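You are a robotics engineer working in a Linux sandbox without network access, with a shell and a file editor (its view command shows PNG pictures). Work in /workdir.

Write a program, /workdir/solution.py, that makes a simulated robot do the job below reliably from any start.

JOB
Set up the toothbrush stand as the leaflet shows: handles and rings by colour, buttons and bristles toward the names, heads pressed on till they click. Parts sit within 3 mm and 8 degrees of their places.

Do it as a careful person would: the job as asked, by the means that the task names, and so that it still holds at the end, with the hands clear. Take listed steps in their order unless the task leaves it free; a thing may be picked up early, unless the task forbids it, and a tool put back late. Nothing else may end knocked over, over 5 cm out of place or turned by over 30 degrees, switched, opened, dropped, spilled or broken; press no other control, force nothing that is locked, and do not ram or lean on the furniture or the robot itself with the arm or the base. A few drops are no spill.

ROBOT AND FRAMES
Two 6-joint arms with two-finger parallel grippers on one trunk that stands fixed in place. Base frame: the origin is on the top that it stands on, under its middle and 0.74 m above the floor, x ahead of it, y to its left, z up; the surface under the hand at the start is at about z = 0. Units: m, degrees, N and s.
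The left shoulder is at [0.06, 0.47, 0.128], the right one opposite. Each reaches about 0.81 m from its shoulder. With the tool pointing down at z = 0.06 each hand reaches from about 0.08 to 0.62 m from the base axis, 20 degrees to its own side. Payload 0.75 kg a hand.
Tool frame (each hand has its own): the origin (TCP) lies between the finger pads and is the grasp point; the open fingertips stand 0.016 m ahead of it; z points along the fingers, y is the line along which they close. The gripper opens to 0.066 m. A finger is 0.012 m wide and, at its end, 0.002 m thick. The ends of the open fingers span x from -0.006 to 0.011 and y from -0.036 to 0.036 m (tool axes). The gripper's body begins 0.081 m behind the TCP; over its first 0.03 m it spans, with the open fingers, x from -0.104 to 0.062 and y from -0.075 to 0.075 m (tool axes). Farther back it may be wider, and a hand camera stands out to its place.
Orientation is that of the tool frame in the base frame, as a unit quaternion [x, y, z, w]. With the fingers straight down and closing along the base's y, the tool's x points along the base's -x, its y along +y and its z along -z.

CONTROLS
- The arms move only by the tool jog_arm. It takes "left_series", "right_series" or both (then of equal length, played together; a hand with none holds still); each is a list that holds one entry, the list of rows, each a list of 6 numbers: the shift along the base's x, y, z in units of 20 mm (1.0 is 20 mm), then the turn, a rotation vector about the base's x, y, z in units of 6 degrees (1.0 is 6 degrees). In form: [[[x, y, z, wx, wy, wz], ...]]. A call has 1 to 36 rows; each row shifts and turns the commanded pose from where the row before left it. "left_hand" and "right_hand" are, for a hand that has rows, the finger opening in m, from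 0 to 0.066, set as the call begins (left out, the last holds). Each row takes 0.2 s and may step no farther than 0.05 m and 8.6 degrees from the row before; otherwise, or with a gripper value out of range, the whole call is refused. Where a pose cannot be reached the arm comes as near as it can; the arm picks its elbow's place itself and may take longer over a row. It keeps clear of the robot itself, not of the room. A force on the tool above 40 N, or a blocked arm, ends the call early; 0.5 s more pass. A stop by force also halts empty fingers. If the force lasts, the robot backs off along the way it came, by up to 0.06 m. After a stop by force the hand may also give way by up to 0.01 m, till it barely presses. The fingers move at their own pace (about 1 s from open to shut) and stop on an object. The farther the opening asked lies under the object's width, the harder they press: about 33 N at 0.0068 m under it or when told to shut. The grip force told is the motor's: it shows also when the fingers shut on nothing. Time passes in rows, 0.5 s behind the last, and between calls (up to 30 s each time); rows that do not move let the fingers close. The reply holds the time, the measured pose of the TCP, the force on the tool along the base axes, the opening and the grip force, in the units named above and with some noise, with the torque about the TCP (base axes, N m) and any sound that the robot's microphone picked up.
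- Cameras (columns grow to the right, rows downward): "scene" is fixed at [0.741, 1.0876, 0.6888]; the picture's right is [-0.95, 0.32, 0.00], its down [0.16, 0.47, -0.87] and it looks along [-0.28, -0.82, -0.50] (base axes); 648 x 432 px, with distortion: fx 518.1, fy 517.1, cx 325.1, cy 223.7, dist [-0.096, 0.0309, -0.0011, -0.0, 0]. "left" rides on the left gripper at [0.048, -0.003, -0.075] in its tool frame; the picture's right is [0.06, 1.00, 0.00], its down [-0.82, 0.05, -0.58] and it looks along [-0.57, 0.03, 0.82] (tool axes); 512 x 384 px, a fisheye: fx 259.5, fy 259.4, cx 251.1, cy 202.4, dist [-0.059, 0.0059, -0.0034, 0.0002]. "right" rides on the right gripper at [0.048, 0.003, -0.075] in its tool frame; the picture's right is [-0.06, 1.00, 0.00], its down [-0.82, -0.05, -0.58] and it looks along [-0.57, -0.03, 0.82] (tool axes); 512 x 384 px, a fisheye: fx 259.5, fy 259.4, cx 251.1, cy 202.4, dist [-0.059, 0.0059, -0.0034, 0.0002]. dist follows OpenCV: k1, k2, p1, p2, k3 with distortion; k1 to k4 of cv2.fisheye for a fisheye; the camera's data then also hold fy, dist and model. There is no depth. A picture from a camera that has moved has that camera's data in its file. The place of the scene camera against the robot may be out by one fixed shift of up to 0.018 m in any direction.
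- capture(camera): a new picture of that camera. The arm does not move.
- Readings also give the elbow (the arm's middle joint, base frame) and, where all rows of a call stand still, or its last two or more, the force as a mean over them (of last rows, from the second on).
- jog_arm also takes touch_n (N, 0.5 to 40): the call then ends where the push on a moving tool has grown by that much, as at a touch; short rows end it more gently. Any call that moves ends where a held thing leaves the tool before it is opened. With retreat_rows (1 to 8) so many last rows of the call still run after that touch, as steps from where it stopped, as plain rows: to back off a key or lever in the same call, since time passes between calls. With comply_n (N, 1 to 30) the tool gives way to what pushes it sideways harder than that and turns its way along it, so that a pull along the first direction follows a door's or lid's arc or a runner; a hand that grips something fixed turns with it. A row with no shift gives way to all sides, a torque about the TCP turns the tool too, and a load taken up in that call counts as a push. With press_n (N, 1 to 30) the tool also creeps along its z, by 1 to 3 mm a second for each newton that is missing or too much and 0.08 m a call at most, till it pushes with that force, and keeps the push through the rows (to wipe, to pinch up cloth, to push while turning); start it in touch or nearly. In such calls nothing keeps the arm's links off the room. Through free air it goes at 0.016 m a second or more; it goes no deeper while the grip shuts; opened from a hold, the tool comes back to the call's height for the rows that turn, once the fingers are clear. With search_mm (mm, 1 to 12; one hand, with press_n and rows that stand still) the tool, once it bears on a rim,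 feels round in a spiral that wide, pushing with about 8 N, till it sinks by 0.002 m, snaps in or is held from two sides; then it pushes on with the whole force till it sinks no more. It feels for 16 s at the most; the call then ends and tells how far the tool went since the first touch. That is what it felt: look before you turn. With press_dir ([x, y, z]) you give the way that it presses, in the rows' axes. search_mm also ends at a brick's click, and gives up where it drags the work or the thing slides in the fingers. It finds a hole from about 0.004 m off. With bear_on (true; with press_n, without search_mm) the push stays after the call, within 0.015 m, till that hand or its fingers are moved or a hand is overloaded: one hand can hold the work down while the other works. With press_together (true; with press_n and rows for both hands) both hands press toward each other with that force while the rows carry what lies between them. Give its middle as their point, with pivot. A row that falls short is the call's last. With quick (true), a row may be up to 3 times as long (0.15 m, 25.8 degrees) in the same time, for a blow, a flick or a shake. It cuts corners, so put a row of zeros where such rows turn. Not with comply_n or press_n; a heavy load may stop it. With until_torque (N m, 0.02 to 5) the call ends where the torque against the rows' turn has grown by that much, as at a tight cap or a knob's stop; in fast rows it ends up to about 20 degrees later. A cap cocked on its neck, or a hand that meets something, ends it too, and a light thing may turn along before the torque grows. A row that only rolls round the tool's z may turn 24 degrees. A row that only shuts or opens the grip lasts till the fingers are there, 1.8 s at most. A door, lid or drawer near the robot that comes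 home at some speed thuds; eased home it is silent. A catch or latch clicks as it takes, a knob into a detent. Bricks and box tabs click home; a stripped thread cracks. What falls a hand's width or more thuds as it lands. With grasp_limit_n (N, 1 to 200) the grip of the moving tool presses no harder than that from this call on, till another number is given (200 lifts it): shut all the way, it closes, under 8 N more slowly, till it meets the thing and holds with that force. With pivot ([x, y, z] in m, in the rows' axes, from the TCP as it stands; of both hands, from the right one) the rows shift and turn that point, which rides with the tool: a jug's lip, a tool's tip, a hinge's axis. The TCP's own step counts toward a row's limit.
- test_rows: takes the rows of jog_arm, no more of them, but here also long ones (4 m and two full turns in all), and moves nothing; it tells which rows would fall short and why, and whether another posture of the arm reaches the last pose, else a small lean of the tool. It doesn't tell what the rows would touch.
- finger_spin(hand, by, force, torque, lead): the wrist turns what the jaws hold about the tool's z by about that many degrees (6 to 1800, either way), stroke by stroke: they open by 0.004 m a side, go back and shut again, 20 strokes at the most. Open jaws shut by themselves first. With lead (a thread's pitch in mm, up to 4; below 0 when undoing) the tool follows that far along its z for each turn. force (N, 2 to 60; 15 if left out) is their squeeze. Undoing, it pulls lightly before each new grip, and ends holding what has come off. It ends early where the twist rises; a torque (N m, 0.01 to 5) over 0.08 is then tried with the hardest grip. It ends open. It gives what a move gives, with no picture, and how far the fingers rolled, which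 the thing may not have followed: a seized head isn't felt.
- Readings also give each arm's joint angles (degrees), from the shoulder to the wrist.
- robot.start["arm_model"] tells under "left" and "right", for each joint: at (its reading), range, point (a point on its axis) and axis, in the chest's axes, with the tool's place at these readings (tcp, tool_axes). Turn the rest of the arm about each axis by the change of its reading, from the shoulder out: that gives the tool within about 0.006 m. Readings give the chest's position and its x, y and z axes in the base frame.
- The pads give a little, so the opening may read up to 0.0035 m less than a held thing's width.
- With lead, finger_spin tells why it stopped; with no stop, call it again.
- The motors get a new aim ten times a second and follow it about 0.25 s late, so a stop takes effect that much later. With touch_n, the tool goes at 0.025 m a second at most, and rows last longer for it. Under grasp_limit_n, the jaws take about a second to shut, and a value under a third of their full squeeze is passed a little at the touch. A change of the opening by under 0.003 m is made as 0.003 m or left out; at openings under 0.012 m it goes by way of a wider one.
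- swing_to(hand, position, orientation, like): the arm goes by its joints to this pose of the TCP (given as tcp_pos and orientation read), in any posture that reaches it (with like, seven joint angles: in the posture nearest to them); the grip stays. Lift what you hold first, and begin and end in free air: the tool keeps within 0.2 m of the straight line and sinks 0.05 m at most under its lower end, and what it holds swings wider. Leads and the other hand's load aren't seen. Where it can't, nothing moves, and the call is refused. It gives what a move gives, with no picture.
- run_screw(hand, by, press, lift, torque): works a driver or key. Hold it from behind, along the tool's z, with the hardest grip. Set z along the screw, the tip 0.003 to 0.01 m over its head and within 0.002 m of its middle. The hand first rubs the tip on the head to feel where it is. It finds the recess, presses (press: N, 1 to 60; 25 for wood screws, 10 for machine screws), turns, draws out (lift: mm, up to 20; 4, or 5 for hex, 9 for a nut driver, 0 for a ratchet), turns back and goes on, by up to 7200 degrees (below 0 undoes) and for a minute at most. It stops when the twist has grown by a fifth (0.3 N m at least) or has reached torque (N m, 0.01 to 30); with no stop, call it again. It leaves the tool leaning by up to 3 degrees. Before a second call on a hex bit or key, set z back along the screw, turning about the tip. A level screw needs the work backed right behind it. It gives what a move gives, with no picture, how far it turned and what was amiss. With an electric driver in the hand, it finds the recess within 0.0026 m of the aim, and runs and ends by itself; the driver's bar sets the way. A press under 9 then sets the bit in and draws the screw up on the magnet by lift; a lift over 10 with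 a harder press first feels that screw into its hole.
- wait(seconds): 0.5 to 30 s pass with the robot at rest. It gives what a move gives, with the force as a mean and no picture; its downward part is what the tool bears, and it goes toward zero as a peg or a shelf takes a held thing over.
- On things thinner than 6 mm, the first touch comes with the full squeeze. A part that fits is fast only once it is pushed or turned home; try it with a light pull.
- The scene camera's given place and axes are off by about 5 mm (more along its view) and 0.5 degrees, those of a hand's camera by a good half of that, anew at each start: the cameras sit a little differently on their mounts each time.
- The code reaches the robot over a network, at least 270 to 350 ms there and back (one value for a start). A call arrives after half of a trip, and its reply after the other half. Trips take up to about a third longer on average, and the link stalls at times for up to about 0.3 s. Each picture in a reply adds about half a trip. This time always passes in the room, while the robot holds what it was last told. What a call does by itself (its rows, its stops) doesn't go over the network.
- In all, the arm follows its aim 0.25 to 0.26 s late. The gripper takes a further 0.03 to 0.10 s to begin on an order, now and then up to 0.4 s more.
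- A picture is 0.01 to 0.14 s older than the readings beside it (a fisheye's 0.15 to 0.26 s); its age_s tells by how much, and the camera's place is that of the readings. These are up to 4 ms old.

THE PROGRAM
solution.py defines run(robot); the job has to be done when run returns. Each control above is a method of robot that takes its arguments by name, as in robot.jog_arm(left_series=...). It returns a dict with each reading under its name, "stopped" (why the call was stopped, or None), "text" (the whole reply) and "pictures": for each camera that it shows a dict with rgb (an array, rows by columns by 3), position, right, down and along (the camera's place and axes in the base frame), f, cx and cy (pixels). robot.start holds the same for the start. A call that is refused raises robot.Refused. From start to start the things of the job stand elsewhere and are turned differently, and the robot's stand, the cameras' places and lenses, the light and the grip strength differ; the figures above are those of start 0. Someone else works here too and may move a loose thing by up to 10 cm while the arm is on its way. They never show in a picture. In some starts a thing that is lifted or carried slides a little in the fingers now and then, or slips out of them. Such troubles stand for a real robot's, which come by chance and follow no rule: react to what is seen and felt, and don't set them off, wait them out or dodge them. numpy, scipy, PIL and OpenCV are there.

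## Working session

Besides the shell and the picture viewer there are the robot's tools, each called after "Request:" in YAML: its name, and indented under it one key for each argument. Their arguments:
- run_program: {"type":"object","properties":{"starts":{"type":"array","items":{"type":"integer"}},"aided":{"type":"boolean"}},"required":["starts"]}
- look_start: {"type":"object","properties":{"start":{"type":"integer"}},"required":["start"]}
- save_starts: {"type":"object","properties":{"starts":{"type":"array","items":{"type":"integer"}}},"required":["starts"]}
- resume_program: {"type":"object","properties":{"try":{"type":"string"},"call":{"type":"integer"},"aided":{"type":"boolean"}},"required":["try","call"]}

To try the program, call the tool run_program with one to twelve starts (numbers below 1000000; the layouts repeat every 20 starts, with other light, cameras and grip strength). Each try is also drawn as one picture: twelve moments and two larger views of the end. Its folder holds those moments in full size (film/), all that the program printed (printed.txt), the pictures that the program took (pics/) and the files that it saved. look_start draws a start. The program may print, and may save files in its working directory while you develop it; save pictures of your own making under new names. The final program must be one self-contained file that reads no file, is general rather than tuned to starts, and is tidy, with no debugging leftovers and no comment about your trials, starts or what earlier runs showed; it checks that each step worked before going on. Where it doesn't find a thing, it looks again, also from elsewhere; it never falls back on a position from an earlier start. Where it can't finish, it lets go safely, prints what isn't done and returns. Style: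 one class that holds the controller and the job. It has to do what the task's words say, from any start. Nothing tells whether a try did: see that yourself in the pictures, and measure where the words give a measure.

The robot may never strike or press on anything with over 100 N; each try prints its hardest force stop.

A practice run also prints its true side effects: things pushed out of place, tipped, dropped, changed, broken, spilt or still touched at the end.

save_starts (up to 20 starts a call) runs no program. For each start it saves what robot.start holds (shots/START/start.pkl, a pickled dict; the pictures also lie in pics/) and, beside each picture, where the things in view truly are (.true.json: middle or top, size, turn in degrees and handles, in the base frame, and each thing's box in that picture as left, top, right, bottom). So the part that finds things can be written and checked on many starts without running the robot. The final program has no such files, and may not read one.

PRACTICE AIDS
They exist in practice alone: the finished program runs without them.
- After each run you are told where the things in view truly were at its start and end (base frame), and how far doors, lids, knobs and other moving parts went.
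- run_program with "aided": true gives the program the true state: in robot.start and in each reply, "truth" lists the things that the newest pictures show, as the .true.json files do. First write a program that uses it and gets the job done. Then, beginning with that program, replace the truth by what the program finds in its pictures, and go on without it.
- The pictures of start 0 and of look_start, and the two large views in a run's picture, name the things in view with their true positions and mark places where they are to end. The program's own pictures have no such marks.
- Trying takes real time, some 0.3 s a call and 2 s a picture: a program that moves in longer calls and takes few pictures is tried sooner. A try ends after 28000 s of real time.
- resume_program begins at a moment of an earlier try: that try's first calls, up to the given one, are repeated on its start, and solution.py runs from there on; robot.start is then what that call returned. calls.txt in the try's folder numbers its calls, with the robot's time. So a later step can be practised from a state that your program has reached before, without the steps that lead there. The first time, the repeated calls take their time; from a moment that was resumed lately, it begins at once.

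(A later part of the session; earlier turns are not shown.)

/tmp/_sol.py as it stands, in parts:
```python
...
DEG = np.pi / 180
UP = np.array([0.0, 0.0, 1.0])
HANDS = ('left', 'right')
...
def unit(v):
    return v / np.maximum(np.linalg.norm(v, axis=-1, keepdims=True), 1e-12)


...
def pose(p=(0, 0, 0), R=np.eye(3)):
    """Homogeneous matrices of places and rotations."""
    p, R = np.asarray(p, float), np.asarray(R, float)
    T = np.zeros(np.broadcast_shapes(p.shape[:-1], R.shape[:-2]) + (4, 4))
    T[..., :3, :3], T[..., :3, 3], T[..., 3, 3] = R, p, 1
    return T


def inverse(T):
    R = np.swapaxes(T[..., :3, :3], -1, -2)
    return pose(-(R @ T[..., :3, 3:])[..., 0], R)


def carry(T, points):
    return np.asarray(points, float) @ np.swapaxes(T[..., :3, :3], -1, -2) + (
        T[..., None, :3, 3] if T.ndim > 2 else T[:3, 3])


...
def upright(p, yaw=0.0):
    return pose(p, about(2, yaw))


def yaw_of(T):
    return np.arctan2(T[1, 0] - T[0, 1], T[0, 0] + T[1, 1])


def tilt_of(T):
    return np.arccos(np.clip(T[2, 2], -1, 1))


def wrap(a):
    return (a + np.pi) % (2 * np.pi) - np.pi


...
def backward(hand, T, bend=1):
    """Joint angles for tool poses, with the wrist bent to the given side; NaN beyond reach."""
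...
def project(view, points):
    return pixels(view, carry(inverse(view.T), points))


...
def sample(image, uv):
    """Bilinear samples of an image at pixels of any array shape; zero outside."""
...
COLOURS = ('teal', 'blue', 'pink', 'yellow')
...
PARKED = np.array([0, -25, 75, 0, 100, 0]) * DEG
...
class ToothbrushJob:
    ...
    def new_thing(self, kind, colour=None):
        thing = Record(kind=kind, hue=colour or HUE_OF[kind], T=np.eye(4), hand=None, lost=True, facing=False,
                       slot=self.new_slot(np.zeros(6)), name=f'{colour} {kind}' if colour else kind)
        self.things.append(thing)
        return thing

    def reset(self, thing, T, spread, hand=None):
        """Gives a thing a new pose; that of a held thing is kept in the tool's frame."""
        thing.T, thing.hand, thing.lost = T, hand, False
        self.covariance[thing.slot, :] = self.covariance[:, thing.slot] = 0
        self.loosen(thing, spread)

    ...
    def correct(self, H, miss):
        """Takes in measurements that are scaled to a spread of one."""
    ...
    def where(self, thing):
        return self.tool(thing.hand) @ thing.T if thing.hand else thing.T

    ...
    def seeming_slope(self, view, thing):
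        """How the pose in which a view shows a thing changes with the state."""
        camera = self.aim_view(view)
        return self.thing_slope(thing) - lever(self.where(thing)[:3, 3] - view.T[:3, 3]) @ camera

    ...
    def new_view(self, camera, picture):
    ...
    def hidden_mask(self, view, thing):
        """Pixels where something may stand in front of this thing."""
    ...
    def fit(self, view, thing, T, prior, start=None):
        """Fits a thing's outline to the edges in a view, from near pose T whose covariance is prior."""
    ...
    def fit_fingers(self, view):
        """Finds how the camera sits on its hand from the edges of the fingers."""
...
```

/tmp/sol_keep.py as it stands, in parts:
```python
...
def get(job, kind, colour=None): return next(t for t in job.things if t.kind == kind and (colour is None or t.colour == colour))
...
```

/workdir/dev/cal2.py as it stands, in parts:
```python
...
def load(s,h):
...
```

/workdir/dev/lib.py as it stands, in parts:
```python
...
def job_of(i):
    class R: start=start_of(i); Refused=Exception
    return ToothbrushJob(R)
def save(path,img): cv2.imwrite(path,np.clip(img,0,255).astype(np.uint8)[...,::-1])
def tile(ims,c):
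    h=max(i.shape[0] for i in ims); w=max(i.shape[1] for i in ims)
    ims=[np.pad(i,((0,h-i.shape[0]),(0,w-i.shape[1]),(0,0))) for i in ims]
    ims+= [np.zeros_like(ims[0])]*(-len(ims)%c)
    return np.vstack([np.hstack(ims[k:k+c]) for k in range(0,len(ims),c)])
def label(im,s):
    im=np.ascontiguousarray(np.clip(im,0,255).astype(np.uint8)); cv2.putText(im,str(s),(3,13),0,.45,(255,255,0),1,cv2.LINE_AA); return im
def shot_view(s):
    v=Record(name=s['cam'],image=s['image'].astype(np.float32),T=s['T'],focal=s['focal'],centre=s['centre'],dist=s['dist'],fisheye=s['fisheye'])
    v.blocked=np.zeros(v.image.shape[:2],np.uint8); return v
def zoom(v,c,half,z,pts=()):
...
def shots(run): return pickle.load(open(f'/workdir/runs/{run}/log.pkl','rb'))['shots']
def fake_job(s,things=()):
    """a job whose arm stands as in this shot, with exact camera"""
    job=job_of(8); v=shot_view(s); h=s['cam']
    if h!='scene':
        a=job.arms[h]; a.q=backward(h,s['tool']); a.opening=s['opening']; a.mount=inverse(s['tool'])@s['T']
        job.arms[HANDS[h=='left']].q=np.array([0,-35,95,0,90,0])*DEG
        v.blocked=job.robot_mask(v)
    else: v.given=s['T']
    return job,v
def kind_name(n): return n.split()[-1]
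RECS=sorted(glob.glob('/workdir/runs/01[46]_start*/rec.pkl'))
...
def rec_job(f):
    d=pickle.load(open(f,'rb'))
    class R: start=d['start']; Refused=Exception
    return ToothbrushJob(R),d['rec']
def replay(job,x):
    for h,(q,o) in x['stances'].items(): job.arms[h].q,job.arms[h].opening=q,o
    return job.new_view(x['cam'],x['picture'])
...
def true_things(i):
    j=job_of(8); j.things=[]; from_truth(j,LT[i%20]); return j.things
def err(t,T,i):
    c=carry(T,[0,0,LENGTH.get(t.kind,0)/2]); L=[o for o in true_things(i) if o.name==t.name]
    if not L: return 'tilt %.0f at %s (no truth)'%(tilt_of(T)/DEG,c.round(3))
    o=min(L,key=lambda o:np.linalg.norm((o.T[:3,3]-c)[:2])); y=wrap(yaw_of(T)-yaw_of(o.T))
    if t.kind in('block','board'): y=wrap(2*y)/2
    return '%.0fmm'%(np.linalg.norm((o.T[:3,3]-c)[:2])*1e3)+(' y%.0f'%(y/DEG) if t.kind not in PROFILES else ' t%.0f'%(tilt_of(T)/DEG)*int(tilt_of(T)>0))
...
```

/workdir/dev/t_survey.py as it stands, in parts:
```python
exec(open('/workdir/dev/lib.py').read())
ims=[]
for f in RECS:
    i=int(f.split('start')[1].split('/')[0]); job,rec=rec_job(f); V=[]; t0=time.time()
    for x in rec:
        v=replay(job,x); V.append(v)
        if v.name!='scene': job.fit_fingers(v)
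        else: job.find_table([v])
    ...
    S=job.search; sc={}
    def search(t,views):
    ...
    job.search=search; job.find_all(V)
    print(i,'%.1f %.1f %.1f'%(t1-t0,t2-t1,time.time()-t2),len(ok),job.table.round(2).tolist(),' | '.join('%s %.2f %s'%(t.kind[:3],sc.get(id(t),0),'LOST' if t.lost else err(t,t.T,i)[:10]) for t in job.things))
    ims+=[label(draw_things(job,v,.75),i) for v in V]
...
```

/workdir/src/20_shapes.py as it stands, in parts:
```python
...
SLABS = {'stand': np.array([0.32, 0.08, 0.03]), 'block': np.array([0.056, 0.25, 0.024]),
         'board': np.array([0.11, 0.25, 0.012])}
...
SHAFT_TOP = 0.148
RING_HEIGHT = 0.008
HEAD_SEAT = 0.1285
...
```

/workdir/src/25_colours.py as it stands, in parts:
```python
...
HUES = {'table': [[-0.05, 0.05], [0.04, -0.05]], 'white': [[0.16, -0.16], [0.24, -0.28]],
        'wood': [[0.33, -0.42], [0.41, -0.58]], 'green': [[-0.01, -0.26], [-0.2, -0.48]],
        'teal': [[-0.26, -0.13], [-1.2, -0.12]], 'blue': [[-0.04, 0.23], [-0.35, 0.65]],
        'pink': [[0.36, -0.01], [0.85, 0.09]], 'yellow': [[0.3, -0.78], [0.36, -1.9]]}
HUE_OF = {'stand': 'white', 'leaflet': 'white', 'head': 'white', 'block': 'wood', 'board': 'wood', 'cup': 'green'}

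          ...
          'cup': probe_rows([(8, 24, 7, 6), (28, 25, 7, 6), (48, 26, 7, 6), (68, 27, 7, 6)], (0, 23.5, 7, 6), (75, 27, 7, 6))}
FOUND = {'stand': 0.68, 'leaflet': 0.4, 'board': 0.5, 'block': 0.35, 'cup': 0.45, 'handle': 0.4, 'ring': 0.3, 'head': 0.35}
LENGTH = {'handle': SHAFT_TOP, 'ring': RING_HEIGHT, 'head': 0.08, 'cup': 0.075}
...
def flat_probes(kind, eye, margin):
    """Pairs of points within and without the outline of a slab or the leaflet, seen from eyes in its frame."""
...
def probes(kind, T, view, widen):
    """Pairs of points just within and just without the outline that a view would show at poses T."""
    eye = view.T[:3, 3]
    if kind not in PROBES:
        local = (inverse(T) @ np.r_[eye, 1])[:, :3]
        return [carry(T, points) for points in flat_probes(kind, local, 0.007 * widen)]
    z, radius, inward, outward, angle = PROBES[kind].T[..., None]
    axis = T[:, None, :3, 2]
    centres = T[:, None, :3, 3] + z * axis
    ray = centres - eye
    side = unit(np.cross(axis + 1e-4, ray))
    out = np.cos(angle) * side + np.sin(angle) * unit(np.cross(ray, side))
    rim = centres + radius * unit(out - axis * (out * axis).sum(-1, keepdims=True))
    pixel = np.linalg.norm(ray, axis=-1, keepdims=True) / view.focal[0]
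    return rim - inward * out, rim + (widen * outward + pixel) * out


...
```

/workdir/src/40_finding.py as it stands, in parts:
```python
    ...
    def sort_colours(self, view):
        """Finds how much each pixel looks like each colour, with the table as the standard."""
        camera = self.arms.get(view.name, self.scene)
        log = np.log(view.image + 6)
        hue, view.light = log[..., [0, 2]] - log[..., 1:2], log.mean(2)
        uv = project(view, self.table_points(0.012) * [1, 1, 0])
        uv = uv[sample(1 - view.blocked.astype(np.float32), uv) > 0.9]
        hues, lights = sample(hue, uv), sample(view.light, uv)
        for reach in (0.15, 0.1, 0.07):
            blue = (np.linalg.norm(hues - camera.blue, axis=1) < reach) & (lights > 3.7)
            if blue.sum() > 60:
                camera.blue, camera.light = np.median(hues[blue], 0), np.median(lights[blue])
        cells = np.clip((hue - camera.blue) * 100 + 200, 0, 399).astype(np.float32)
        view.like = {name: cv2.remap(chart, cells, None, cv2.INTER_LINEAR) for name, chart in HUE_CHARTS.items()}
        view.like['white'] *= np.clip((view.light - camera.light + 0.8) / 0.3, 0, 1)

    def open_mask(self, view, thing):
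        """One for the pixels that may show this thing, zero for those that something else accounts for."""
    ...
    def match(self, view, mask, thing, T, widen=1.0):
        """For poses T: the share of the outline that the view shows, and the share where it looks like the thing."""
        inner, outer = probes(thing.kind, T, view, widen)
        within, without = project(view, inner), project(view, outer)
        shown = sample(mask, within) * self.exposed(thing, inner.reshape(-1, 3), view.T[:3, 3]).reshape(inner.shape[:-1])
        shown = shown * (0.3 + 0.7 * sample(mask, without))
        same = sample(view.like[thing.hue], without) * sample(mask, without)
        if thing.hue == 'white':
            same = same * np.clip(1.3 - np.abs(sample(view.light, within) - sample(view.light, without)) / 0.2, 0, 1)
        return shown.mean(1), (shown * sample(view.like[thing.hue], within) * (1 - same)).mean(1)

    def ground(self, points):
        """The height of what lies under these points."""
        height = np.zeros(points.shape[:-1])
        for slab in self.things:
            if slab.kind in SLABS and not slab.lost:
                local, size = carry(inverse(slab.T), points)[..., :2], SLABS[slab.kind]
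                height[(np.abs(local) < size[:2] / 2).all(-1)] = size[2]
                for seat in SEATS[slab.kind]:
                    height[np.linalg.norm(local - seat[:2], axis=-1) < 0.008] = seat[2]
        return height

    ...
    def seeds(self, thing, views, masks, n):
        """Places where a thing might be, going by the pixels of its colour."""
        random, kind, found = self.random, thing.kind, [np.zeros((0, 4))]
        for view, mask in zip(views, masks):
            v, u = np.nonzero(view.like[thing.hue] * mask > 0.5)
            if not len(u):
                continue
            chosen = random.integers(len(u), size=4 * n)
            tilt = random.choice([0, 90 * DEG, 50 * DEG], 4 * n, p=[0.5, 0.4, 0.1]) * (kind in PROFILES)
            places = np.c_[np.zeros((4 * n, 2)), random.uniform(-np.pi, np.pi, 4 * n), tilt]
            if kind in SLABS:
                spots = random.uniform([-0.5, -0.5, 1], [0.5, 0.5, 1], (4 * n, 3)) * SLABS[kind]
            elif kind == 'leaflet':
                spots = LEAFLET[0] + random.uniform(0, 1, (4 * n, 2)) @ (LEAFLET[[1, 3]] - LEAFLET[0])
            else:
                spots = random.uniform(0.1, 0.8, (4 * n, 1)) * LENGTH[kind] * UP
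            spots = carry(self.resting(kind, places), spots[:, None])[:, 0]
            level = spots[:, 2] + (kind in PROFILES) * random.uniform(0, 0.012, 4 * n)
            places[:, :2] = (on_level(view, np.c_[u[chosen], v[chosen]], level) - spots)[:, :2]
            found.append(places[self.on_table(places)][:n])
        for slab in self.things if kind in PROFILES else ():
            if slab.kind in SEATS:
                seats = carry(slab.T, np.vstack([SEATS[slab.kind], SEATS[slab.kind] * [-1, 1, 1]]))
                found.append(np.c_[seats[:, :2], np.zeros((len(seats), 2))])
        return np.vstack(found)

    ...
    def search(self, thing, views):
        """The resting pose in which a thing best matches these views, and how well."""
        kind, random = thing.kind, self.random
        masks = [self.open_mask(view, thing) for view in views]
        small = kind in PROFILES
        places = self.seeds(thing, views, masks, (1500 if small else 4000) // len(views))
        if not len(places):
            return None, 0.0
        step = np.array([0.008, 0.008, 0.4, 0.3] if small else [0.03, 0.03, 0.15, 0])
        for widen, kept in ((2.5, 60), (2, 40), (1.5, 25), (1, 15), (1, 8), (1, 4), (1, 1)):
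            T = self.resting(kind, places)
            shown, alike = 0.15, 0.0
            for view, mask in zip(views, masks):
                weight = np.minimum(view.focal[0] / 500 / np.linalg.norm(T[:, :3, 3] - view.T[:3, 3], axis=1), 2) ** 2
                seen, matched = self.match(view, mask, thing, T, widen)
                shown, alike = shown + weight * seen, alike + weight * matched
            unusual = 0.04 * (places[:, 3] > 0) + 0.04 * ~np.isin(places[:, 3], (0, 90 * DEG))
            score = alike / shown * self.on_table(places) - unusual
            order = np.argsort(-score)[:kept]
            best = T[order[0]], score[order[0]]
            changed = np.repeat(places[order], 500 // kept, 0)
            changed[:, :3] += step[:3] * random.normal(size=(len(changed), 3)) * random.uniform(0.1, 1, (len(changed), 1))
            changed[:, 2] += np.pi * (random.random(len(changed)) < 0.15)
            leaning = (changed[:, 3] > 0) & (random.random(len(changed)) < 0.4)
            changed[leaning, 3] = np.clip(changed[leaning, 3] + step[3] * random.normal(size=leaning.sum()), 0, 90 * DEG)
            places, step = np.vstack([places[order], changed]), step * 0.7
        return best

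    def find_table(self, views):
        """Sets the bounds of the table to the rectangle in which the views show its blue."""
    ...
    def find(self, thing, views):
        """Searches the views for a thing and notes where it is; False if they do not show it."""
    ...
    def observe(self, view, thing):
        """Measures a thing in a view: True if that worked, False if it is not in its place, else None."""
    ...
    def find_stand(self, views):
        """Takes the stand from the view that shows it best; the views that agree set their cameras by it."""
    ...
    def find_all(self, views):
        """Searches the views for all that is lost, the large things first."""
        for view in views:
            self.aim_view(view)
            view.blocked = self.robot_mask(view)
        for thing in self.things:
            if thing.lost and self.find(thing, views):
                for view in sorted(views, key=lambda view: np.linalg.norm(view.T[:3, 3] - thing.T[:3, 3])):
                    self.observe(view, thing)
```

View /tmp/m.png

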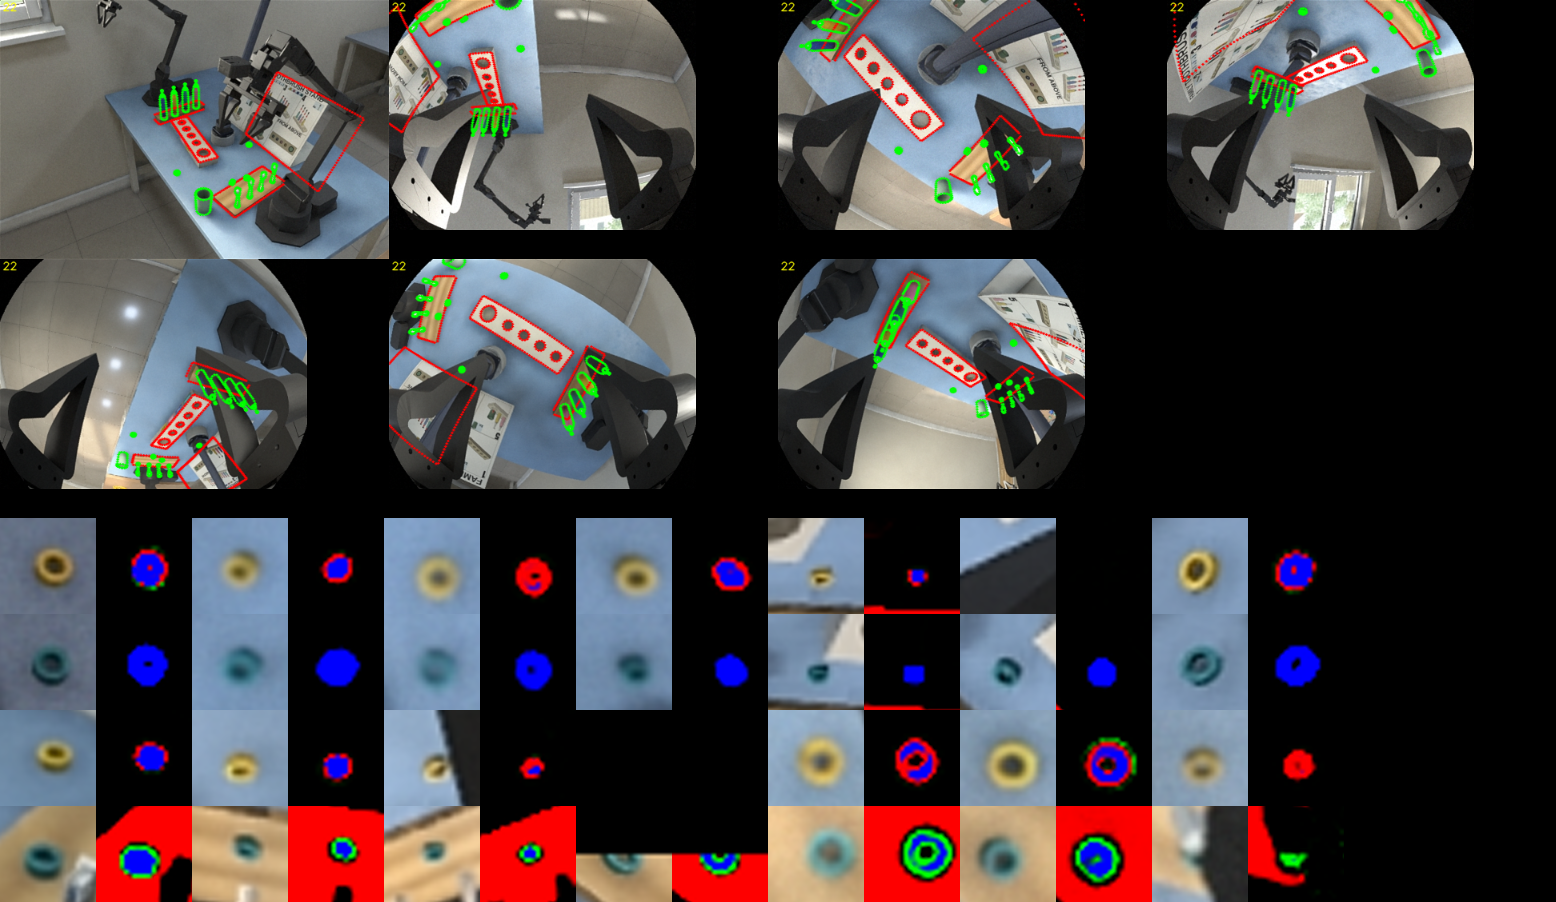

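```bash
cd /workdir && python3 - <<'EOF'
p='/workdir/src/25_colours.py'; s=open(p).read()
s=s.replace("HUE_OF =","BLURS_INTO = {'yellow': 'wood', 'teal': 'green'}\nHUE_OF =")
s=s.replace("'ring': 0.3, 'head': 0.35}","'ring': 0.42, 'head': 0.6}").replace("'stand': 0.68","'stand': 0.55").replace("'block': 0.35","'block': 0.4")
open(p,'w').write(s)
p='/workdir/src/40_finding.py'; s=open(p).read()
old=s[s.index("        shown = shown * (0.3 + 0.7"):s.index("    def ground(")]
s=s.replace(old,'''        beside = sample(mask, without)
        shown = shown * (0.3 + 0.7 * beside)
        if thing.hue == 'white':
            beside = beside * np.clip(1.3 - np.abs(sample(view.light, within) - sample(view.light, without)) / 0.2, 0, 1)
        like = view.like[thing.hue]
        likes = [like, like + view.like[BLURS_INTO[thing.hue]]] if thing.kind == 'ring' and thing.hue in BLURS_INTO else [like]
        alike = np.max([sample(like, within) * (1 - beside * sample(like, without)) for like in likes], 0)
        return shown.mean(1), (shown * alike).mean(1)

''')
s=s.replace("(1500 if small else 4000) // len(views)","(2000 if small else 6000) // len(views)")
s=s.replace("((2.5, 60), (2, 40), (1.5, 25), (1, 15), (1, 8), (1, 4), (1, 1))","((2.5, 80), (2, 60), (2, 40), (1.5, 25), (1, 15), (1, 8), (1, 4), (1, 1))")
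s=s.replace("shown, alike = 0.15, 0.0","shown, alike = 0.3, 0.0")
s=s.replace("random.uniform(0.1, 1, (len(changed), 1))","random.lognormal(-0.5, 1, (len(changed), 1))").replace("step * 0.7\n","step * 0.72\n")
s=s.replace("""                for view in sorted(views, key=lambda view: np.linalg.norm(view.T[:3, 3] - thing.T[:3, 3])):
                    self.observe(view, thing)
""","""                measured = 0
                for view in sorted(views, key=lambda view: np.linalg.norm(view.T[:3, 3] - thing.T[:3, 3]) / view.focal[0]):
                    measured += measured < 3 and bool(self.observe(view, thing))
""")
s=s.replace("        hue, view.light = log[..., [0, 2]] - log[..., 1:2], log.mean(2)\n","        hue, view.light = log[..., [0, 2]] - log[..., 1:2], log.mean(2)\n")
s=s.replace("""        cells = np.clip((hue - camera.blue) * 100 + 200, 0, 399).astype(np.float32)
""","""        view.hue = (hue - camera.blue).astype(np.float32)
        cells = np.clip(view.hue * 100 + 200, 0, 399)
""")
open(p,'w').write(s)
EOF
cat >> dev/t_survey.py <<'EOF'
EOF
python3 - <<'EOF'
p='/workdir/dev/t_survey.py'; s=open(p).read()
s=s.replace("    ims+=","""    out=[]
    for k,c in [('ring',c) for c in COLOURS]+[('head',None)]:
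        t=job.new_thing(k,c); T,s=S(t,V); job.things.pop()
        if s>.3: out.append('%s %.2f %s t%.0f'%(t.name,s,T[:3,3].round(2),tilt_of(T)/DEG))
    print('   false',out); pickle.dump((job.things,[(v.name,v.T,v.image.astype(np.uint8),v.focal,v.centre,v.dist,v.fisheye) for v in V]),open(f'/tmp/surv{i}.pkl','wb'))
    ims+=""").replace("job.table.round(2).tolist(),","").replace("for t in job.things))","for t in job.things if t.kind in('leaflet','ring','block') or t.lost),min(sc[id(t)] for t in job.heads).round(2))")
open(p,'w').write(s)
EOF
python3 dev/t_survey.py; cat > /tmp/a.py <<'EOF'
exec(open('/workdir/dev/lib.py').read())
C=[]
for f in glob.glob('/tmp/surv*.pkl'):
    things,V=pickle.load(open(f,'rb')); i=int(f[9:-4]); tt=true_things(i)
    for n,T,im,fo,ce,di,fe in V:
        v=Record(T=T,image=im.astype(np.float32),focal=fo,centre=ce,dist=di,fisheye=fe)
        for t in things:
            if t.kind=='handle':
                o=[o for o in tt if o.name==t.name][0]; H=t.T@upright([0,0,0],yaw_of(o.T)-yaw_of(t.T)); e=carry(inverse(H),T[:3,3])-[0,0,.07]; u=project(v,carry(H,[0,0,.07]))
                if -unit(e)[1]>.5 and 30<u[0]<480 and 20<u[1]<(150 if fe else 400): C.append((np.linalg.norm(e)/fo[0]/-unit(e)[1],v,H))
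ims=[]
for d,v,H in sorted(C,key=lambda c:c[0])[:14]:
    a=np.arange(-90,90,1.)*DEG; z=np.arange(.1,.03,-.00025)
    im=sample(v.image,project(v,carry(H,np.c_[np.sin(a),-np.cos(a),0*a]*.0145+z[:,None,None]*UP))); im[::4,90]=255; im[::40,::4]=255; ims.append(im)
save('/tmp/m.png',tile(ims,7))
EOF
python3 /tmp/a.py
```

```text
20 1.1 1.0 8.4 7 lea 0.53 4mm y0 | blo 0.63 8mm y0 | rin 0.60 10mm t0 | rin 0.30 LOST | rin 0.85 9mm t0 | rin 0.75 10mm t0 0.8
   false ['pink ring 0.34 [0.36 0.19 0.01] t0', 'yellow ring 0.42 [ 0.29 -0.31  0.02] t0', 'head 0.63 [0.56 0.59 0.01] t90']
21 1.0 0.9 8.3 7 lea 0.83 2mm y0 | blo 0.57 3mm y0 | rin 0.86 1mm t0 | rin 0.73 2mm t0 | rin 0.89 2mm t0 | rin 0.85 2mm t0 0.91
   false ['head 0.47 [ 0.07 -0.4   0.  ] t0']
22 1.0 0.8 8.6 7 lea 0.54 130mm y-5 | blo 0.66 2mm y-1 | rin 0.81 9mm t92 | rin 0.76 7mm t0 | rin 0.92 5mm t0 | rin 0.89 14mm t0 0.73
   false ['yellow ring 0.58 [0.07 0.26 0.01] t0', 'head 0.69 [-0.12  0.03  0.  ] t0']
36 0.9 0.9 8.6 7 lea 0.84 9mm y1 | blo 0.73 4mm y-0 | rin 0.76 2mm t0 | rin 0.73 4mm t0 | rin 0.72 3mm | rin 0.90 1mm t0 0.77
   false ['yellow ring 0.31 [ 0.07 -0.35  0.01] t0', 'head 0.44 [ 0.06 -0.38  0.  ] t0']
24 1.0 0.8 8.6 7 lea 0.70 8mm y-1 | blo 0.73 28mm y0 | rin 0.81 3mm t0 | rin 0.55 5mm t40 | rin 0.90 1mm t0 | rin 0.69 2mm t0 0.8
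   false ['teal ring 0.65 [ 0.12 -0.27  0.03] t62', 'pink ring 0.72 [ 0.06 -0.27  0.03] t90', 'yellow ring 0.61 [ 0.17 -0.28  0.03] t90', 'head 0.68 [-0.09  0.05  0.01] t90']
25 1.0 0.9 8.8 7 lea 0.78 2mm y-1 | blo 0.55 3mm y-1 | rin 0.70 2mm t0 | rin 0.80 3mm t0 | rin 0.86 3mm t0 | rin 0.90 0mm t0 0.88
   false ['blue ring 0.42 [0.31 0.16 0.01] t90', 'yellow ring 0.50 [ 0.52 -0.34  0.02] t0', 'head 0.51 [ 0.45 -0.31  0.02] t0']
31 0.9 0.9 8.7 7 lea 0.82 9mm y-1 | blo 0.69 5mm y-0 | rin 0.64 10mm t0 | rin 0.74 8mm t0 | rin 0.93 9mm t0 | rin 0.76 8mm t0 0.87
   false ['yellow ring 0.45 [0.11 0.27 0.02] t0', 'head 0.59 [ 0.26 -0.25  0.01] t90']
32 0.9 0.9 8.7 7 lea 0.84 9mm y0 | blo 0.60 4mm y1 | rin 0.82 8mm t0 | rin 0.52 9mm t0 | rin 0.88 10mm t0 | rin 0.83 10mm t0 0.8
   false ['yellow ring 0.53 [0.33 0.31 0.02] t0', 'head 0.47 [ 0.15 -0.59  0.  ] t0']
35 0.9 0.9 7.9 6 lea 0.87 7mm y1 | blo 0.57 4mm y0 | rin 0.78 6mm t0 | rin 0.76 5mm t89 | rin 0.87 6mm t0 | rin 0.87 6mm t0 0.84
   false ['pink ring 0.51 [ 0.01 -0.35  0.01] t90', 'yellow ring 0.43 [0.07 0.2  0.02] t0', 'head 0.38 [-0.05 -0.69  0.  ] t0']
```

View /tmp/m.png

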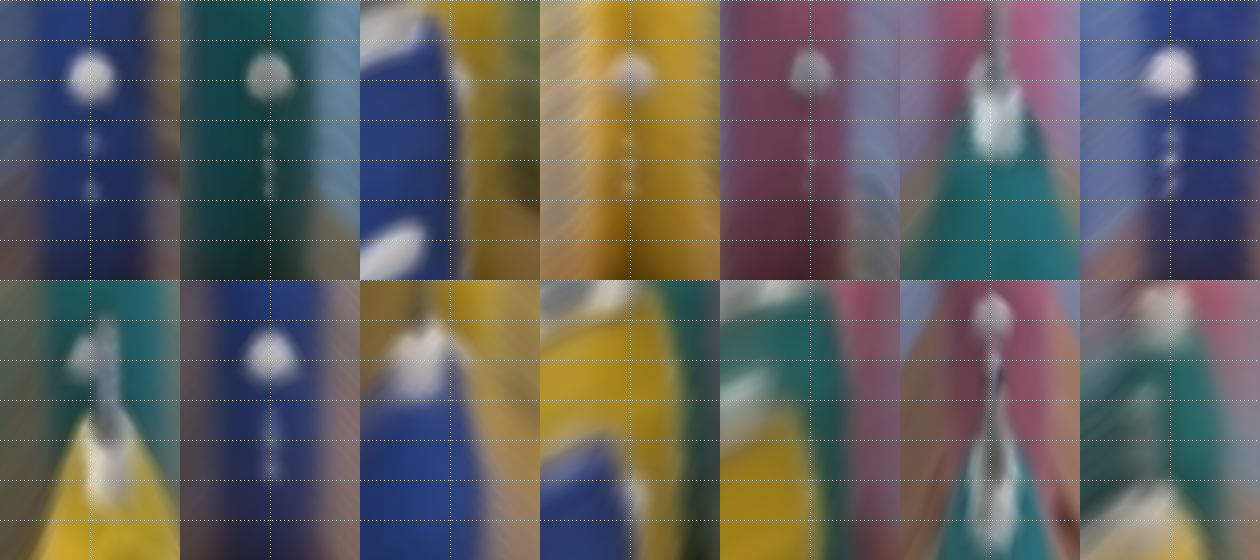

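```bash
cd /workdir && ls src
python3 - <<'EOF'
p='/workdir/src/25_colours.py'; s=open(p).read()
s=s.replace("BLURS_INTO = {'yellow': 'wood', 'teal': 'green'}\n","")
open(p,'w').write(s)
p='/workdir/src/40_finding.py'; s=open(p).read()
old=s[s.index("        like = view.like[thing.hue]\n        likes"):s.index("    def ground(")]
s=s.replace(old,'''        alike = sample(view.like[thing.hue], within)
        if thing.kind == 'ring':
            # So small a thing blurs into its ground: its colour need show only in part of it.
            contrast = np.linalg.norm(sample(view.hue, within) - sample(view.hue, without), axis=-1)
            alike = np.maximum(alike, np.minimum(contrast / 0.3, 1) * np.minimum(3 * alike.mean(1, keepdims=True), 1))
        return shown.mean(1), (shown * alike * (1 - beside * sample(view.like[thing.hue], without))).mean(1)

''')
old=s[s.index("        for thing in self.things:\n            if thing.lost and self.find"):]
s=s.replace(old,'''        wanted = [thing for thing in self.things if thing.lost]
        for thing in wanted * (len(wanted) > 1):
            self.find(thing, views)
        for thing in wanted:
            if self.find(thing, views):
                measured = 0
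                for view in sorted(views, key=lambda view: np.linalg.norm(view.T[:3, 3] - thing.T[:3, 3]) / view.focal[0]):
                    measured += measured < 3 and bool(self.observe(view, thing))
''')
open(p,'w').write(s)
EOF
python3 dev/t_survey.py; cat > /tmp/a.py <<'EOF'
exec(open('/workdir/dev/lib.py').read())
f=[f for f in RECS if 'start22' in f][0]; job,rec=rec_job(f); V=[]
for x in rec:
    v=replay(job,x); V.append(v)
    if v.name!='scene': job.fit_fingers(v)
    else: job.find_table([v])
V=V[2:]; job.find_stand(V); job.find_table(V); job.find_all(V); L=job.leaflet
T=np.array([[t for t in true_things(22) if t.kind=='leaflet'][0].T,L.T]); print(T[:,:2,3])
for v in V: print(v.name,np.round(job.match(v,job.open_mask(v,L),L,T),2).T.tolist())
EOF
python3 /tmp/a.py
```

```text
10_base.py
20_shapes.py
25_colours.py
30_filter.py
40_finding.py
50_motion.py
55_looking.py
20 1.0 0.9 14.8 7 lea 0.55 5mm y0 | blo 0.87 7mm y0 | rin 0.69 9mm t0 | rin 0.68 9mm t0 | rin 0.87 9mm t0 | rin 0.84 10mm t0 0.79
   false ['blue ring 0.36 [ 0.49 -0.3   0.02] t0', 'pink ring 0.58 [0.36 0.19 0.01] t0', 'yellow ring 0.31 [ 0.43 -0.31  0.02] t0', 'head 0.60 [0.36 0.59 0.01] t90']
21 1.1 0.9 14.4 7 lea 0.83 3mm y1 | blo 0.83 3mm y-0 | rin 0.87 2mm t0 | rin 0.77 2mm t0 | rin 0.95 2mm t0 | rin 0.82 2mm t0 0.91
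   false ['pink ring 0.32 [0.2  0.33 0.02] t0', 'yellow ring 0.56 [ 0.15 -0.15  0.01] t0', 'head 0.45 [ 0.08 -0.4   0.  ] t0']
22 0.8 0.7 15.6 7 lea 0.78 9mm y-2 | blo 0.76 2mm y-1 | rin 0.87 9mm t91 | rin 0.80 7mm t0 | rin 0.94 5mm t0 | rin 0.92 10mm t0 0.74
   false ['yellow ring 0.40 [0.07 0.25 0.01] t0', 'head 0.52 [ 0.09 -0.3   0.02] t0']
36 1.0 1.0 16.8 7 lea 0.84 9mm y1 | blo 0.92 3mm y-0 | rin 0.77 2mm t0 | rin 0.82 3mm t0 | rin 0.77 2mm | rin 0.90 2mm t0 0.77
   false ['yellow ring 0.37 [ 0.18 -0.28  0.02] t90', 'head 0.48 [ 0.12 -0.4   0.  ] t0']
24 0.9 0.8 14.6 7 lea 0.70 6mm y0 | blo 0.89 7mm y0 | rin 0.86 5mm t0 | rin 0.72 3mm t0 | rin 0.92 3mm t0 | rin 0.64 4mm t0 0.8
   false ['pink ring 0.56 [0.21 0.24 0.01] t0', 'yellow ring 0.49 [ 0.17 -0.27  0.02] t0', 'head 0.45 [0.07 0.35 0.01] t90']
25 0.9 0.8 15.9 7 lea 0.77 3mm y-0 | blo 0.75 2mm y-1 | rin 0.64 1mm t0 | rin 0.86 2mm t92 | rin 0.89 3mm t0 | rin 0.92 0mm t0 0.87
   false ['blue ring 0.54 [0.31 0.16 0.01] t90', 'pink ring 0.34 [0.31 0.16 0.01] t90', 'yellow ring 0.66 [0.39 0.16 0.01] t0', 'head 0.51 [ 0.45 -0.31  0.02] t0']
31 0.8 0.8 15.0 7 lea 0.82 9mm y-1 | blo 0.85 5mm y-0 | rin 0.65 9mm t0 | rin 0.78 8mm t0 | rin 0.94 10mm t0 | rin 0.74 8mm t0 0.87
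   false ['blue ring 0.34 [0.04 0.29 0.02] t0', 'yellow ring 0.45 [0.11 0.23 0.02] t0', 'head 0.47 [ 0.64 -0.39  0.01] t90']
32 0.9 0.9 15.6 7 lea 0.86 8mm y1 | blo 0.84 5mm y1 | rin 0.84 8mm t0 | rin 0.86 10mm t0 | rin 0.89 9mm t0 | rin 0.90 9mm t0 0.81
   false ['blue ring 0.47 [0.16 0.34 0.02] t0', 'pink ring 0.59 [ 0.21 -0.18  0.01] t0', 'yellow ring 0.34 [0.2  0.33 0.02] t0', 'head 0.58 [ 0.1  -0.2   0.01] t90']
35 1.0 0.8 14.8 6 lea 0.87 6mm y1 | blo 0.82 4mm y0 | rin 0.78 4mm t89 | rin 0.88 5mm t89 | rin 0.90 6mm t0 | rin 0.90 6mm t0 0.84
   false ['teal ring 0.65 [ 0.16 -0.28  0.02] t90', 'blue ring 0.40 [0.02 0.38 0.01] t82', 'pink ring 0.39 [ 0.01 -0.35  0.01] t90', 'yellow ring 0.50 [0.11 0.26 0.02] t0', 'head 0.49 [0.03 0.04 0.  ] t0']
[[-0.21    0.074 ]
 [-0.2056  0.0815]]
scene [[0.3499999940395355, 0.28999999165534973], [0.3700000047683716, 0.36000001430511475]]
left [[0.25, 0.23999999463558197], [0.25, 0.23999999463558197]]
left [[0.3199999928474426, 0.11999999731779099], [0.33000001311302185, 0.33000001311302185]]
left [[0.550000011920929, 0.20000000298023224], [0.550000011920929, 0.3199999928474426]]
right [[0.2199999988079071, 0.10999999940395355], [0.23000000417232513, 0.23000000417232513]]
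right [[0.5, 0.36000001430511475], [0.47999998927116394, 0.47999998927116394]]
right [[0.6100000143051147, 0.3100000023841858], [0.5899999737739563, 0.550000011920929]]
```

```bash
cd /workdir && python3 - <<'EOF'
p='/workdir/src/25_colours.py'; s=open(p).read()
s=s.replace("flat_probes(kind, local, 0.007 * widen)","flat_probes(kind, local, (0.007 if kind in SLABS else 0.014) * widen)")
open(p,'w').write(s)
p='/workdir/src/20_shapes.py'; s=open(p).read()
s=s.replace("RING_HEIGHT =","BUTTON_Z = 0.081\nRING_HEIGHT =")
open(p,'w').write(s)
p='/workdir/src/40_finding.py'; s=open(p).read()
s=s.replace("        random, kind, found = self.random, thing.kind, [np.zeros((0, 4))]\n","""        random, kind, T = self.random, thing.kind, thing.T
        tilt = np.round(tilt_of(T) / (np.pi / 2)) % 2 * np.pi / 2
        found = [np.r_[carry(T, LENGTH.get(kind, 0) / 2 * UP)[:2], np.arctan2(T[1, 2], T[0, 2]) if tilt else yaw_of(T), tilt]]
""")
s=s.replace("        if not len(places):\n            return None, 0.0\n","")
s+='''
    # ------------------------------------------------------------ which way buttons and bristles face

    def spin(self, thing, angle, spread):
        """Turns what is known of a thing about its own axis, and doubts the result by spread."""
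        thing.T = thing.T @ upright((0, 0, 0), angle)
        self.covariance[thing.slot, thing.slot][3:, 3:] += spread ** 2 * np.outer(thing.T[:3, 2], thing.T[:3, 2])

    def see_button(self, view, handle):
        """Looks for the button on the side of a handle that faces the camera."""
        T = self.where(handle)
        eye = carry(inverse(T), view.T[:3, 3]) - BUTTON_Z * UP
        if abs(unit(eye)[2]) > 0.9:
            return False
        aside = np.arange(-76, 77, 2) * DEG
        angles, z = np.arctan2(eye[0], -eye[1]) + aside, np.arange(-0.014, 0.0141, 0.0005)
        radial = np.c_[np.sin(angles), -np.cos(angles), 0 * angles]
        uv = project(view, carry(T, 0.0149 * radial + (BUTTON_Z + z)[:, None, None] * UP))
        hue, free = sample(view.hue, uv), sample(1 - self.hidden_mask(view, handle).astype(np.float32), uv)
        body = np.median(hue[:, 20:-20].reshape(-1, 2), 0)
        to_white = np.mean(HUES['white'], 0) - body
        if to_white @ to_white < 0.3 ** 2:
            return False
        pale = np.clip((hue - body) @ to_white / (to_white @ to_white), 0, 1)
        best = (0.35, None)
        for middle in aside[np.abs(aside) < 47 * DEG]:
            for height in (-0.002, 0, 0.002):
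                away = np.hypot(0.0149 * (aside - middle), z[:, None] - height)
                spot, round_it = away < 0.0045, (away > 0.008) & (away < 0.011) & (np.abs(aside) < 50 * DEG)
                contrast = pale[spot].mean() - 1.5 * pale[round_it].mean()
                if contrast > best[0] and free[away < 0.008].min() > 0.9:
                    best = (contrast, np.maximum(pale - 0.5 * pale[spot].max(), 0) * (away < 0.008))
        if best[1] is None:
            return False
        middle = (best[1] @ aside).sum() / best[1].sum()
        miss = wrap(np.arctan2(eye[0], -eye[1]) + middle)
        if not handle.facing or abs(miss) > 20 * DEG:
            self.spin(handle, miss, 20 * DEG)
            miss, handle.facing = 0.0, True
        spread = (0.8 + 2.5 * (middle / (45 * DEG)) ** 2) * DEG + 25 * np.linalg.norm(eye) / view.focal[0]
        self.correct((T[:3, 2] @ self.seeming_slope(view, handle)[3:])[None] / spread, np.array([miss / spread]))
        return True
'''
open(p,'w').write(s)
EOF
cat > dev/t_button.py <<'EOF'
exec(open('/workdir/dev/lib.py').read())
for f in RECS:
    i=int(f.split('start')[1].split('/')[0]); job,rec=rec_job(f); V=[]
    for x in rec:
        v=replay(job,x); V.append(v)
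        if v.name!='scene': job.fit_fingers(v)
        else: job.find_table([v])
    V=V[2:]; job.find_stand(V); job.find_table(V); job.things=[t for t in job.things if t.kind not in('ring','head','cup')]; job.find_all(V); out=[err(job.leaflet,job.leaflet.T,i)]
    for t in job.handles:
        o=[o for o in true_things(i) if o.name==t.name][0]; e=[]
        for v in V:
            t.facing=False
            if job.observe(v,t) and job.see_button(v,t): e.append(round(wrap(yaw_of(t.T)-yaw_of(o.T))/DEG,1))
        out.append('%s %s'%(t.hue,np.array(e)))
    print(i,*out)
EOF
python3 dev/t_button.py
```

```text
20 3mm y1 teal [-1.5] blue [1.5] pink [-0.7] yellow [   1.7   24.5 -178.5  178.8]
21 11mm y-0 teal [4.  7.  6.4] blue [-1.5  5.3  1.  -0.2  3.8] pink [-5.5 -4.8 -3. ] yellow [-10.   -6.9  14.3  -9.6]
22 6mm y-2 teal [7.8] blue [] pink [-8.3] yellow []
36 5mm y0 teal [101.2  14.2] blue [ 3.  -2.6 -0.2] pink [0.2 9.3] yellow [ 0.7  1.5 -0.2]
24 9mm y1 teal [] blue [10.6] pink [12.8 14. ] yellow [  1.7 168.5  -6.6]
25 2mm y-1 teal [14.4] blue [3.6] pink [5.4] yellow [   1.2 -177.5]
31 11mm y-1 teal [] blue [9.7] pink [9.9] yellow []
32 15mm y-1 teal [14.1  8.8] blue [1.9 0.3 2. ] pink [ 3.2 -6. ] yellow [-1.  13.2 19.9 -2.7]
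35 9mm y0 teal [0.8] blue [ 2.4 15.2] pink [-3.4  3.5] yellow [-2.6  0. ]
```

```bash
cd /workdir && python3 - <<'EOF'
p='/workdir/dev/lib.py'; s=open(p).read()
old=s[s.index("def fake_job"):s.index("def kind_name")]
s=s.replace(old,'''def fake_job(s):
    """a job whose arm stands as in this shot, with exact camera"""
    job=job_of(8); h=s['cam']; a=job.arms[h]; a.q=backward(h,s['tool']); a.opening=s['opening']; a.mount=inverse(s['tool'])@s['T']
    job.arms[HANDS[h=='left']].q=PARKED; job.covariance*=1e-3; T=s['T']
    v=job.new_view(h,dict(rgb=s['image'],position=T[:3,3],right=T[:3,0],down=T[:3,1],along=T[:3,2],f=s['focal'][0],fy=s['focal'][1],cx=s['centre'][0],cy=s['centre'][1],dist=s['dist'],model='fisheye'))
    return job,v
''')
open(p,'w').write(s)
EOF
cat > dev/t_head.py <<'EOF'
exec(open('/workdir/dev/lib.py').read())
sh=shots('013_start8'); n=0
for s in sh:
    if s['cam']=='scene' or s['tag'] not in('view head','above','near','placed','cal'): continue
    job,v=fake_job(s)
    for t in s['truth']:
        if 'fresh' not in t['name']: continue
        c=np.array(t['centre']); c[2]=t['foot_top_z'][0]; T=upright(c,t['yaw']*DEG)@pose([0,.0025,0]); d=np.linalg.norm(v.T[:3,3]-carry(T,[0,0,.06]))
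        if d>.27: continue
        h=job.heads[0]; job.reset(h,T,[.003,.003,.001,.01,.01,.05])
        if not job.observe(v,h): print(s['tag'],'no',getattr(h,'report',None)); continue
        prior=np.diag([.0005]*3+[.01,.01,.3])**2; R=[]
        for a in np.arange(12)*30*DEG:
            f=job.fit(v,h,h.T@upright([0,0,0],a),prior)
            if f: R.append((round(f.support,2),round(wrap(yaw_of(h.T)+a+f.nudge[5]-t['yaw']*DEG)/DEG)))
        R.sort(reverse=True); w=[r for r in R if abs(r[1])>15]; g=[r for r in R if abs(r[1])<=15]
        e=carry(inverse(T),v.T[:3,3])-[0,0,.06]
        print(s['tag'],'d %.2f az %4.0f el %2.0f'%(d,np.arctan2(e[0],-e[1])/DEG,np.arcsin(unit(e)[2])/DEG),'good',[(float(a),b) for a,b in g[:2]],'wrong',[(float(a),b) for a,b in w[:2]])
EOF
python3 dev/t_head.py
```

```text
cal no None
cal no None
cal no None
cal no None
cal no None
cal no None
view head no None
view head no None
view head d 0.15 az   66 el 59 good [(0.76, 3)] wrong [(0.73, 35), (0.7, -53)]
view head d 0.17 az   38 el 48 good [(0.89, 7)] wrong [(0.84, 37), (0.84, 37)]
view head no None
view head no None
view head d 0.14 az  -71 el 57 good [(0.9, -1)] wrong [(0.83, -171), (0.81, -171)]
view head d 0.16 az  -41 el 47 good [(0.74, 14)] wrong [(0.82, -17), (0.77, 143)]
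view head no None
view head d 0.13 az   -2 el 66 good [(0.93, 3)] wrong [(0.71, 33), (0.67, -148)]
view head d 0.17 az   -1 el 47 good [(0.78, -3), (0.78, -3)] wrong [(0.79, 43), (0.78, 178)]
above no None
above no None
above d 0.15 az -174 el 84 good [(0.58, 7)] wrong [(0.83, 30), (0.82, 173)]
above d 0.15 az   -2 el 73 good [(0.82, -3), (0.64, 10)] wrong [(0.71, 93), (0.66, -20)]
near no None
near no None
near d 0.11 az -163 el 83 good [(0.85, 14), (0.72, -4)] wrong [(0.83, 90), (0.78, 148)]
near d 0.12 az   -5 el 66 good [(0.74, -3)] wrong [(0.71, 165), (0.69, -179)]
placed d 0.16 az  -10 el 74 good [(0.79, -5)] wrong [(0.71, 169), (0.68, 29)]
view head d 0.25 az  160 el 30 good [(1.0, -10), (0.98, 2)] wrong [(1.0, 180), (1.0, 170)]
view head d 0.20 az  152 el 37 good [(0.93, -4), (0.93, -4)] wrong [(0.91, -35), (0.89, 119)]
view head d 0.17 az  138 el 48 good [(0.9, -5), (0.89, -4)] wrong [(0.87, -49), (0.83, -32)]
view head d 0.26 az  178 el 28 good [(0.77, -9), (0.76, -9)] wrong [(0.68, 174), (0.67, -177)]
view head d 0.21 az  178 el 35 good [(0.6, -6), (0.57, -4)] wrong [(0.63, 175), (0.63, 175)]
view head d 0.17 az  177 el 47 good [(0.94, 5), (0.9, -11)] wrong [(0.94, 180), (0.9, 174)]
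above no (np.float32(1.0), np.float32(0.51807386), np.float64(0.4819277108433735), np.int64(40), -1)
above no (np.float32(1.0), np.float32(0.7412367), np.float64(0.4722222222222222), np.int64(51), -1)
above d 0.11 az  176 el 28 good [(0.87, -10), (0.86, 4)] wrong [(0.85, 176), (0.81, 130)]
near no (np.float32(1.0), np.float32(0.4731594), np.float64(0.43902439024390244), np.int64(36), -1)
near no (np.float32(1.0), np.float32(0.5016444), np.float64(0.4166666666666667), np.int64(60), -1)
near no (np.float32(1.0), np.float32(0.7394556), np.float64(0.4024390243902439), np.int64(66), -1)
placed no (np.float32(0.365483), np.float32(0.98979336), np.float64(0.5227272727272727), np.int64(23), -1)
placed d 0.12 az -155 el 29 good [(0.87, 6), (0.81, -8)] wrong [(0.89, -144), (0.89, -156)]
```

```bash
cd /workdir && cat > /tmp/a.py <<'EOF'
exec(open('/workdir/dev/lib.py').read())
sh=shots('013_start8'); ims=[]
for s in sh:
    if s['cam']=='scene' or s['tag'] not in('view head','above','near','placed','lifted'): continue
    v=shot_view(s)
    for t in s['truth']:
        if 'fresh' not in t['name']: continue
        c=np.array(t['centre']); c[2]=t['foot_top_z'][0]; T=upright(c,t['yaw']*DEG)@pose([0,.0025,0]); p=carry(T,[0,-.003,.064]); d=np.linalg.norm(v.T[:3,3]-p); u=project(v,p)
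        if d>.175 or not(30<u[0]<480 and 25<u[1]<250): continue
        e=carry(inverse(T),v.T[:3,3])-[0,0,.06]; h=.022/d*260
        ims.append(label(zoom(v,u,(h*.75,h),130/h),'az%.0f el%.0f'%(np.arctan2(e[0],-e[1])/DEG,np.arcsin(unit(e)[2])/DEG)))
save('/tmp/m.png',tile(ims[:24],8))
EOF
python3 /tmp/a.py
```

```text
(no output)
```

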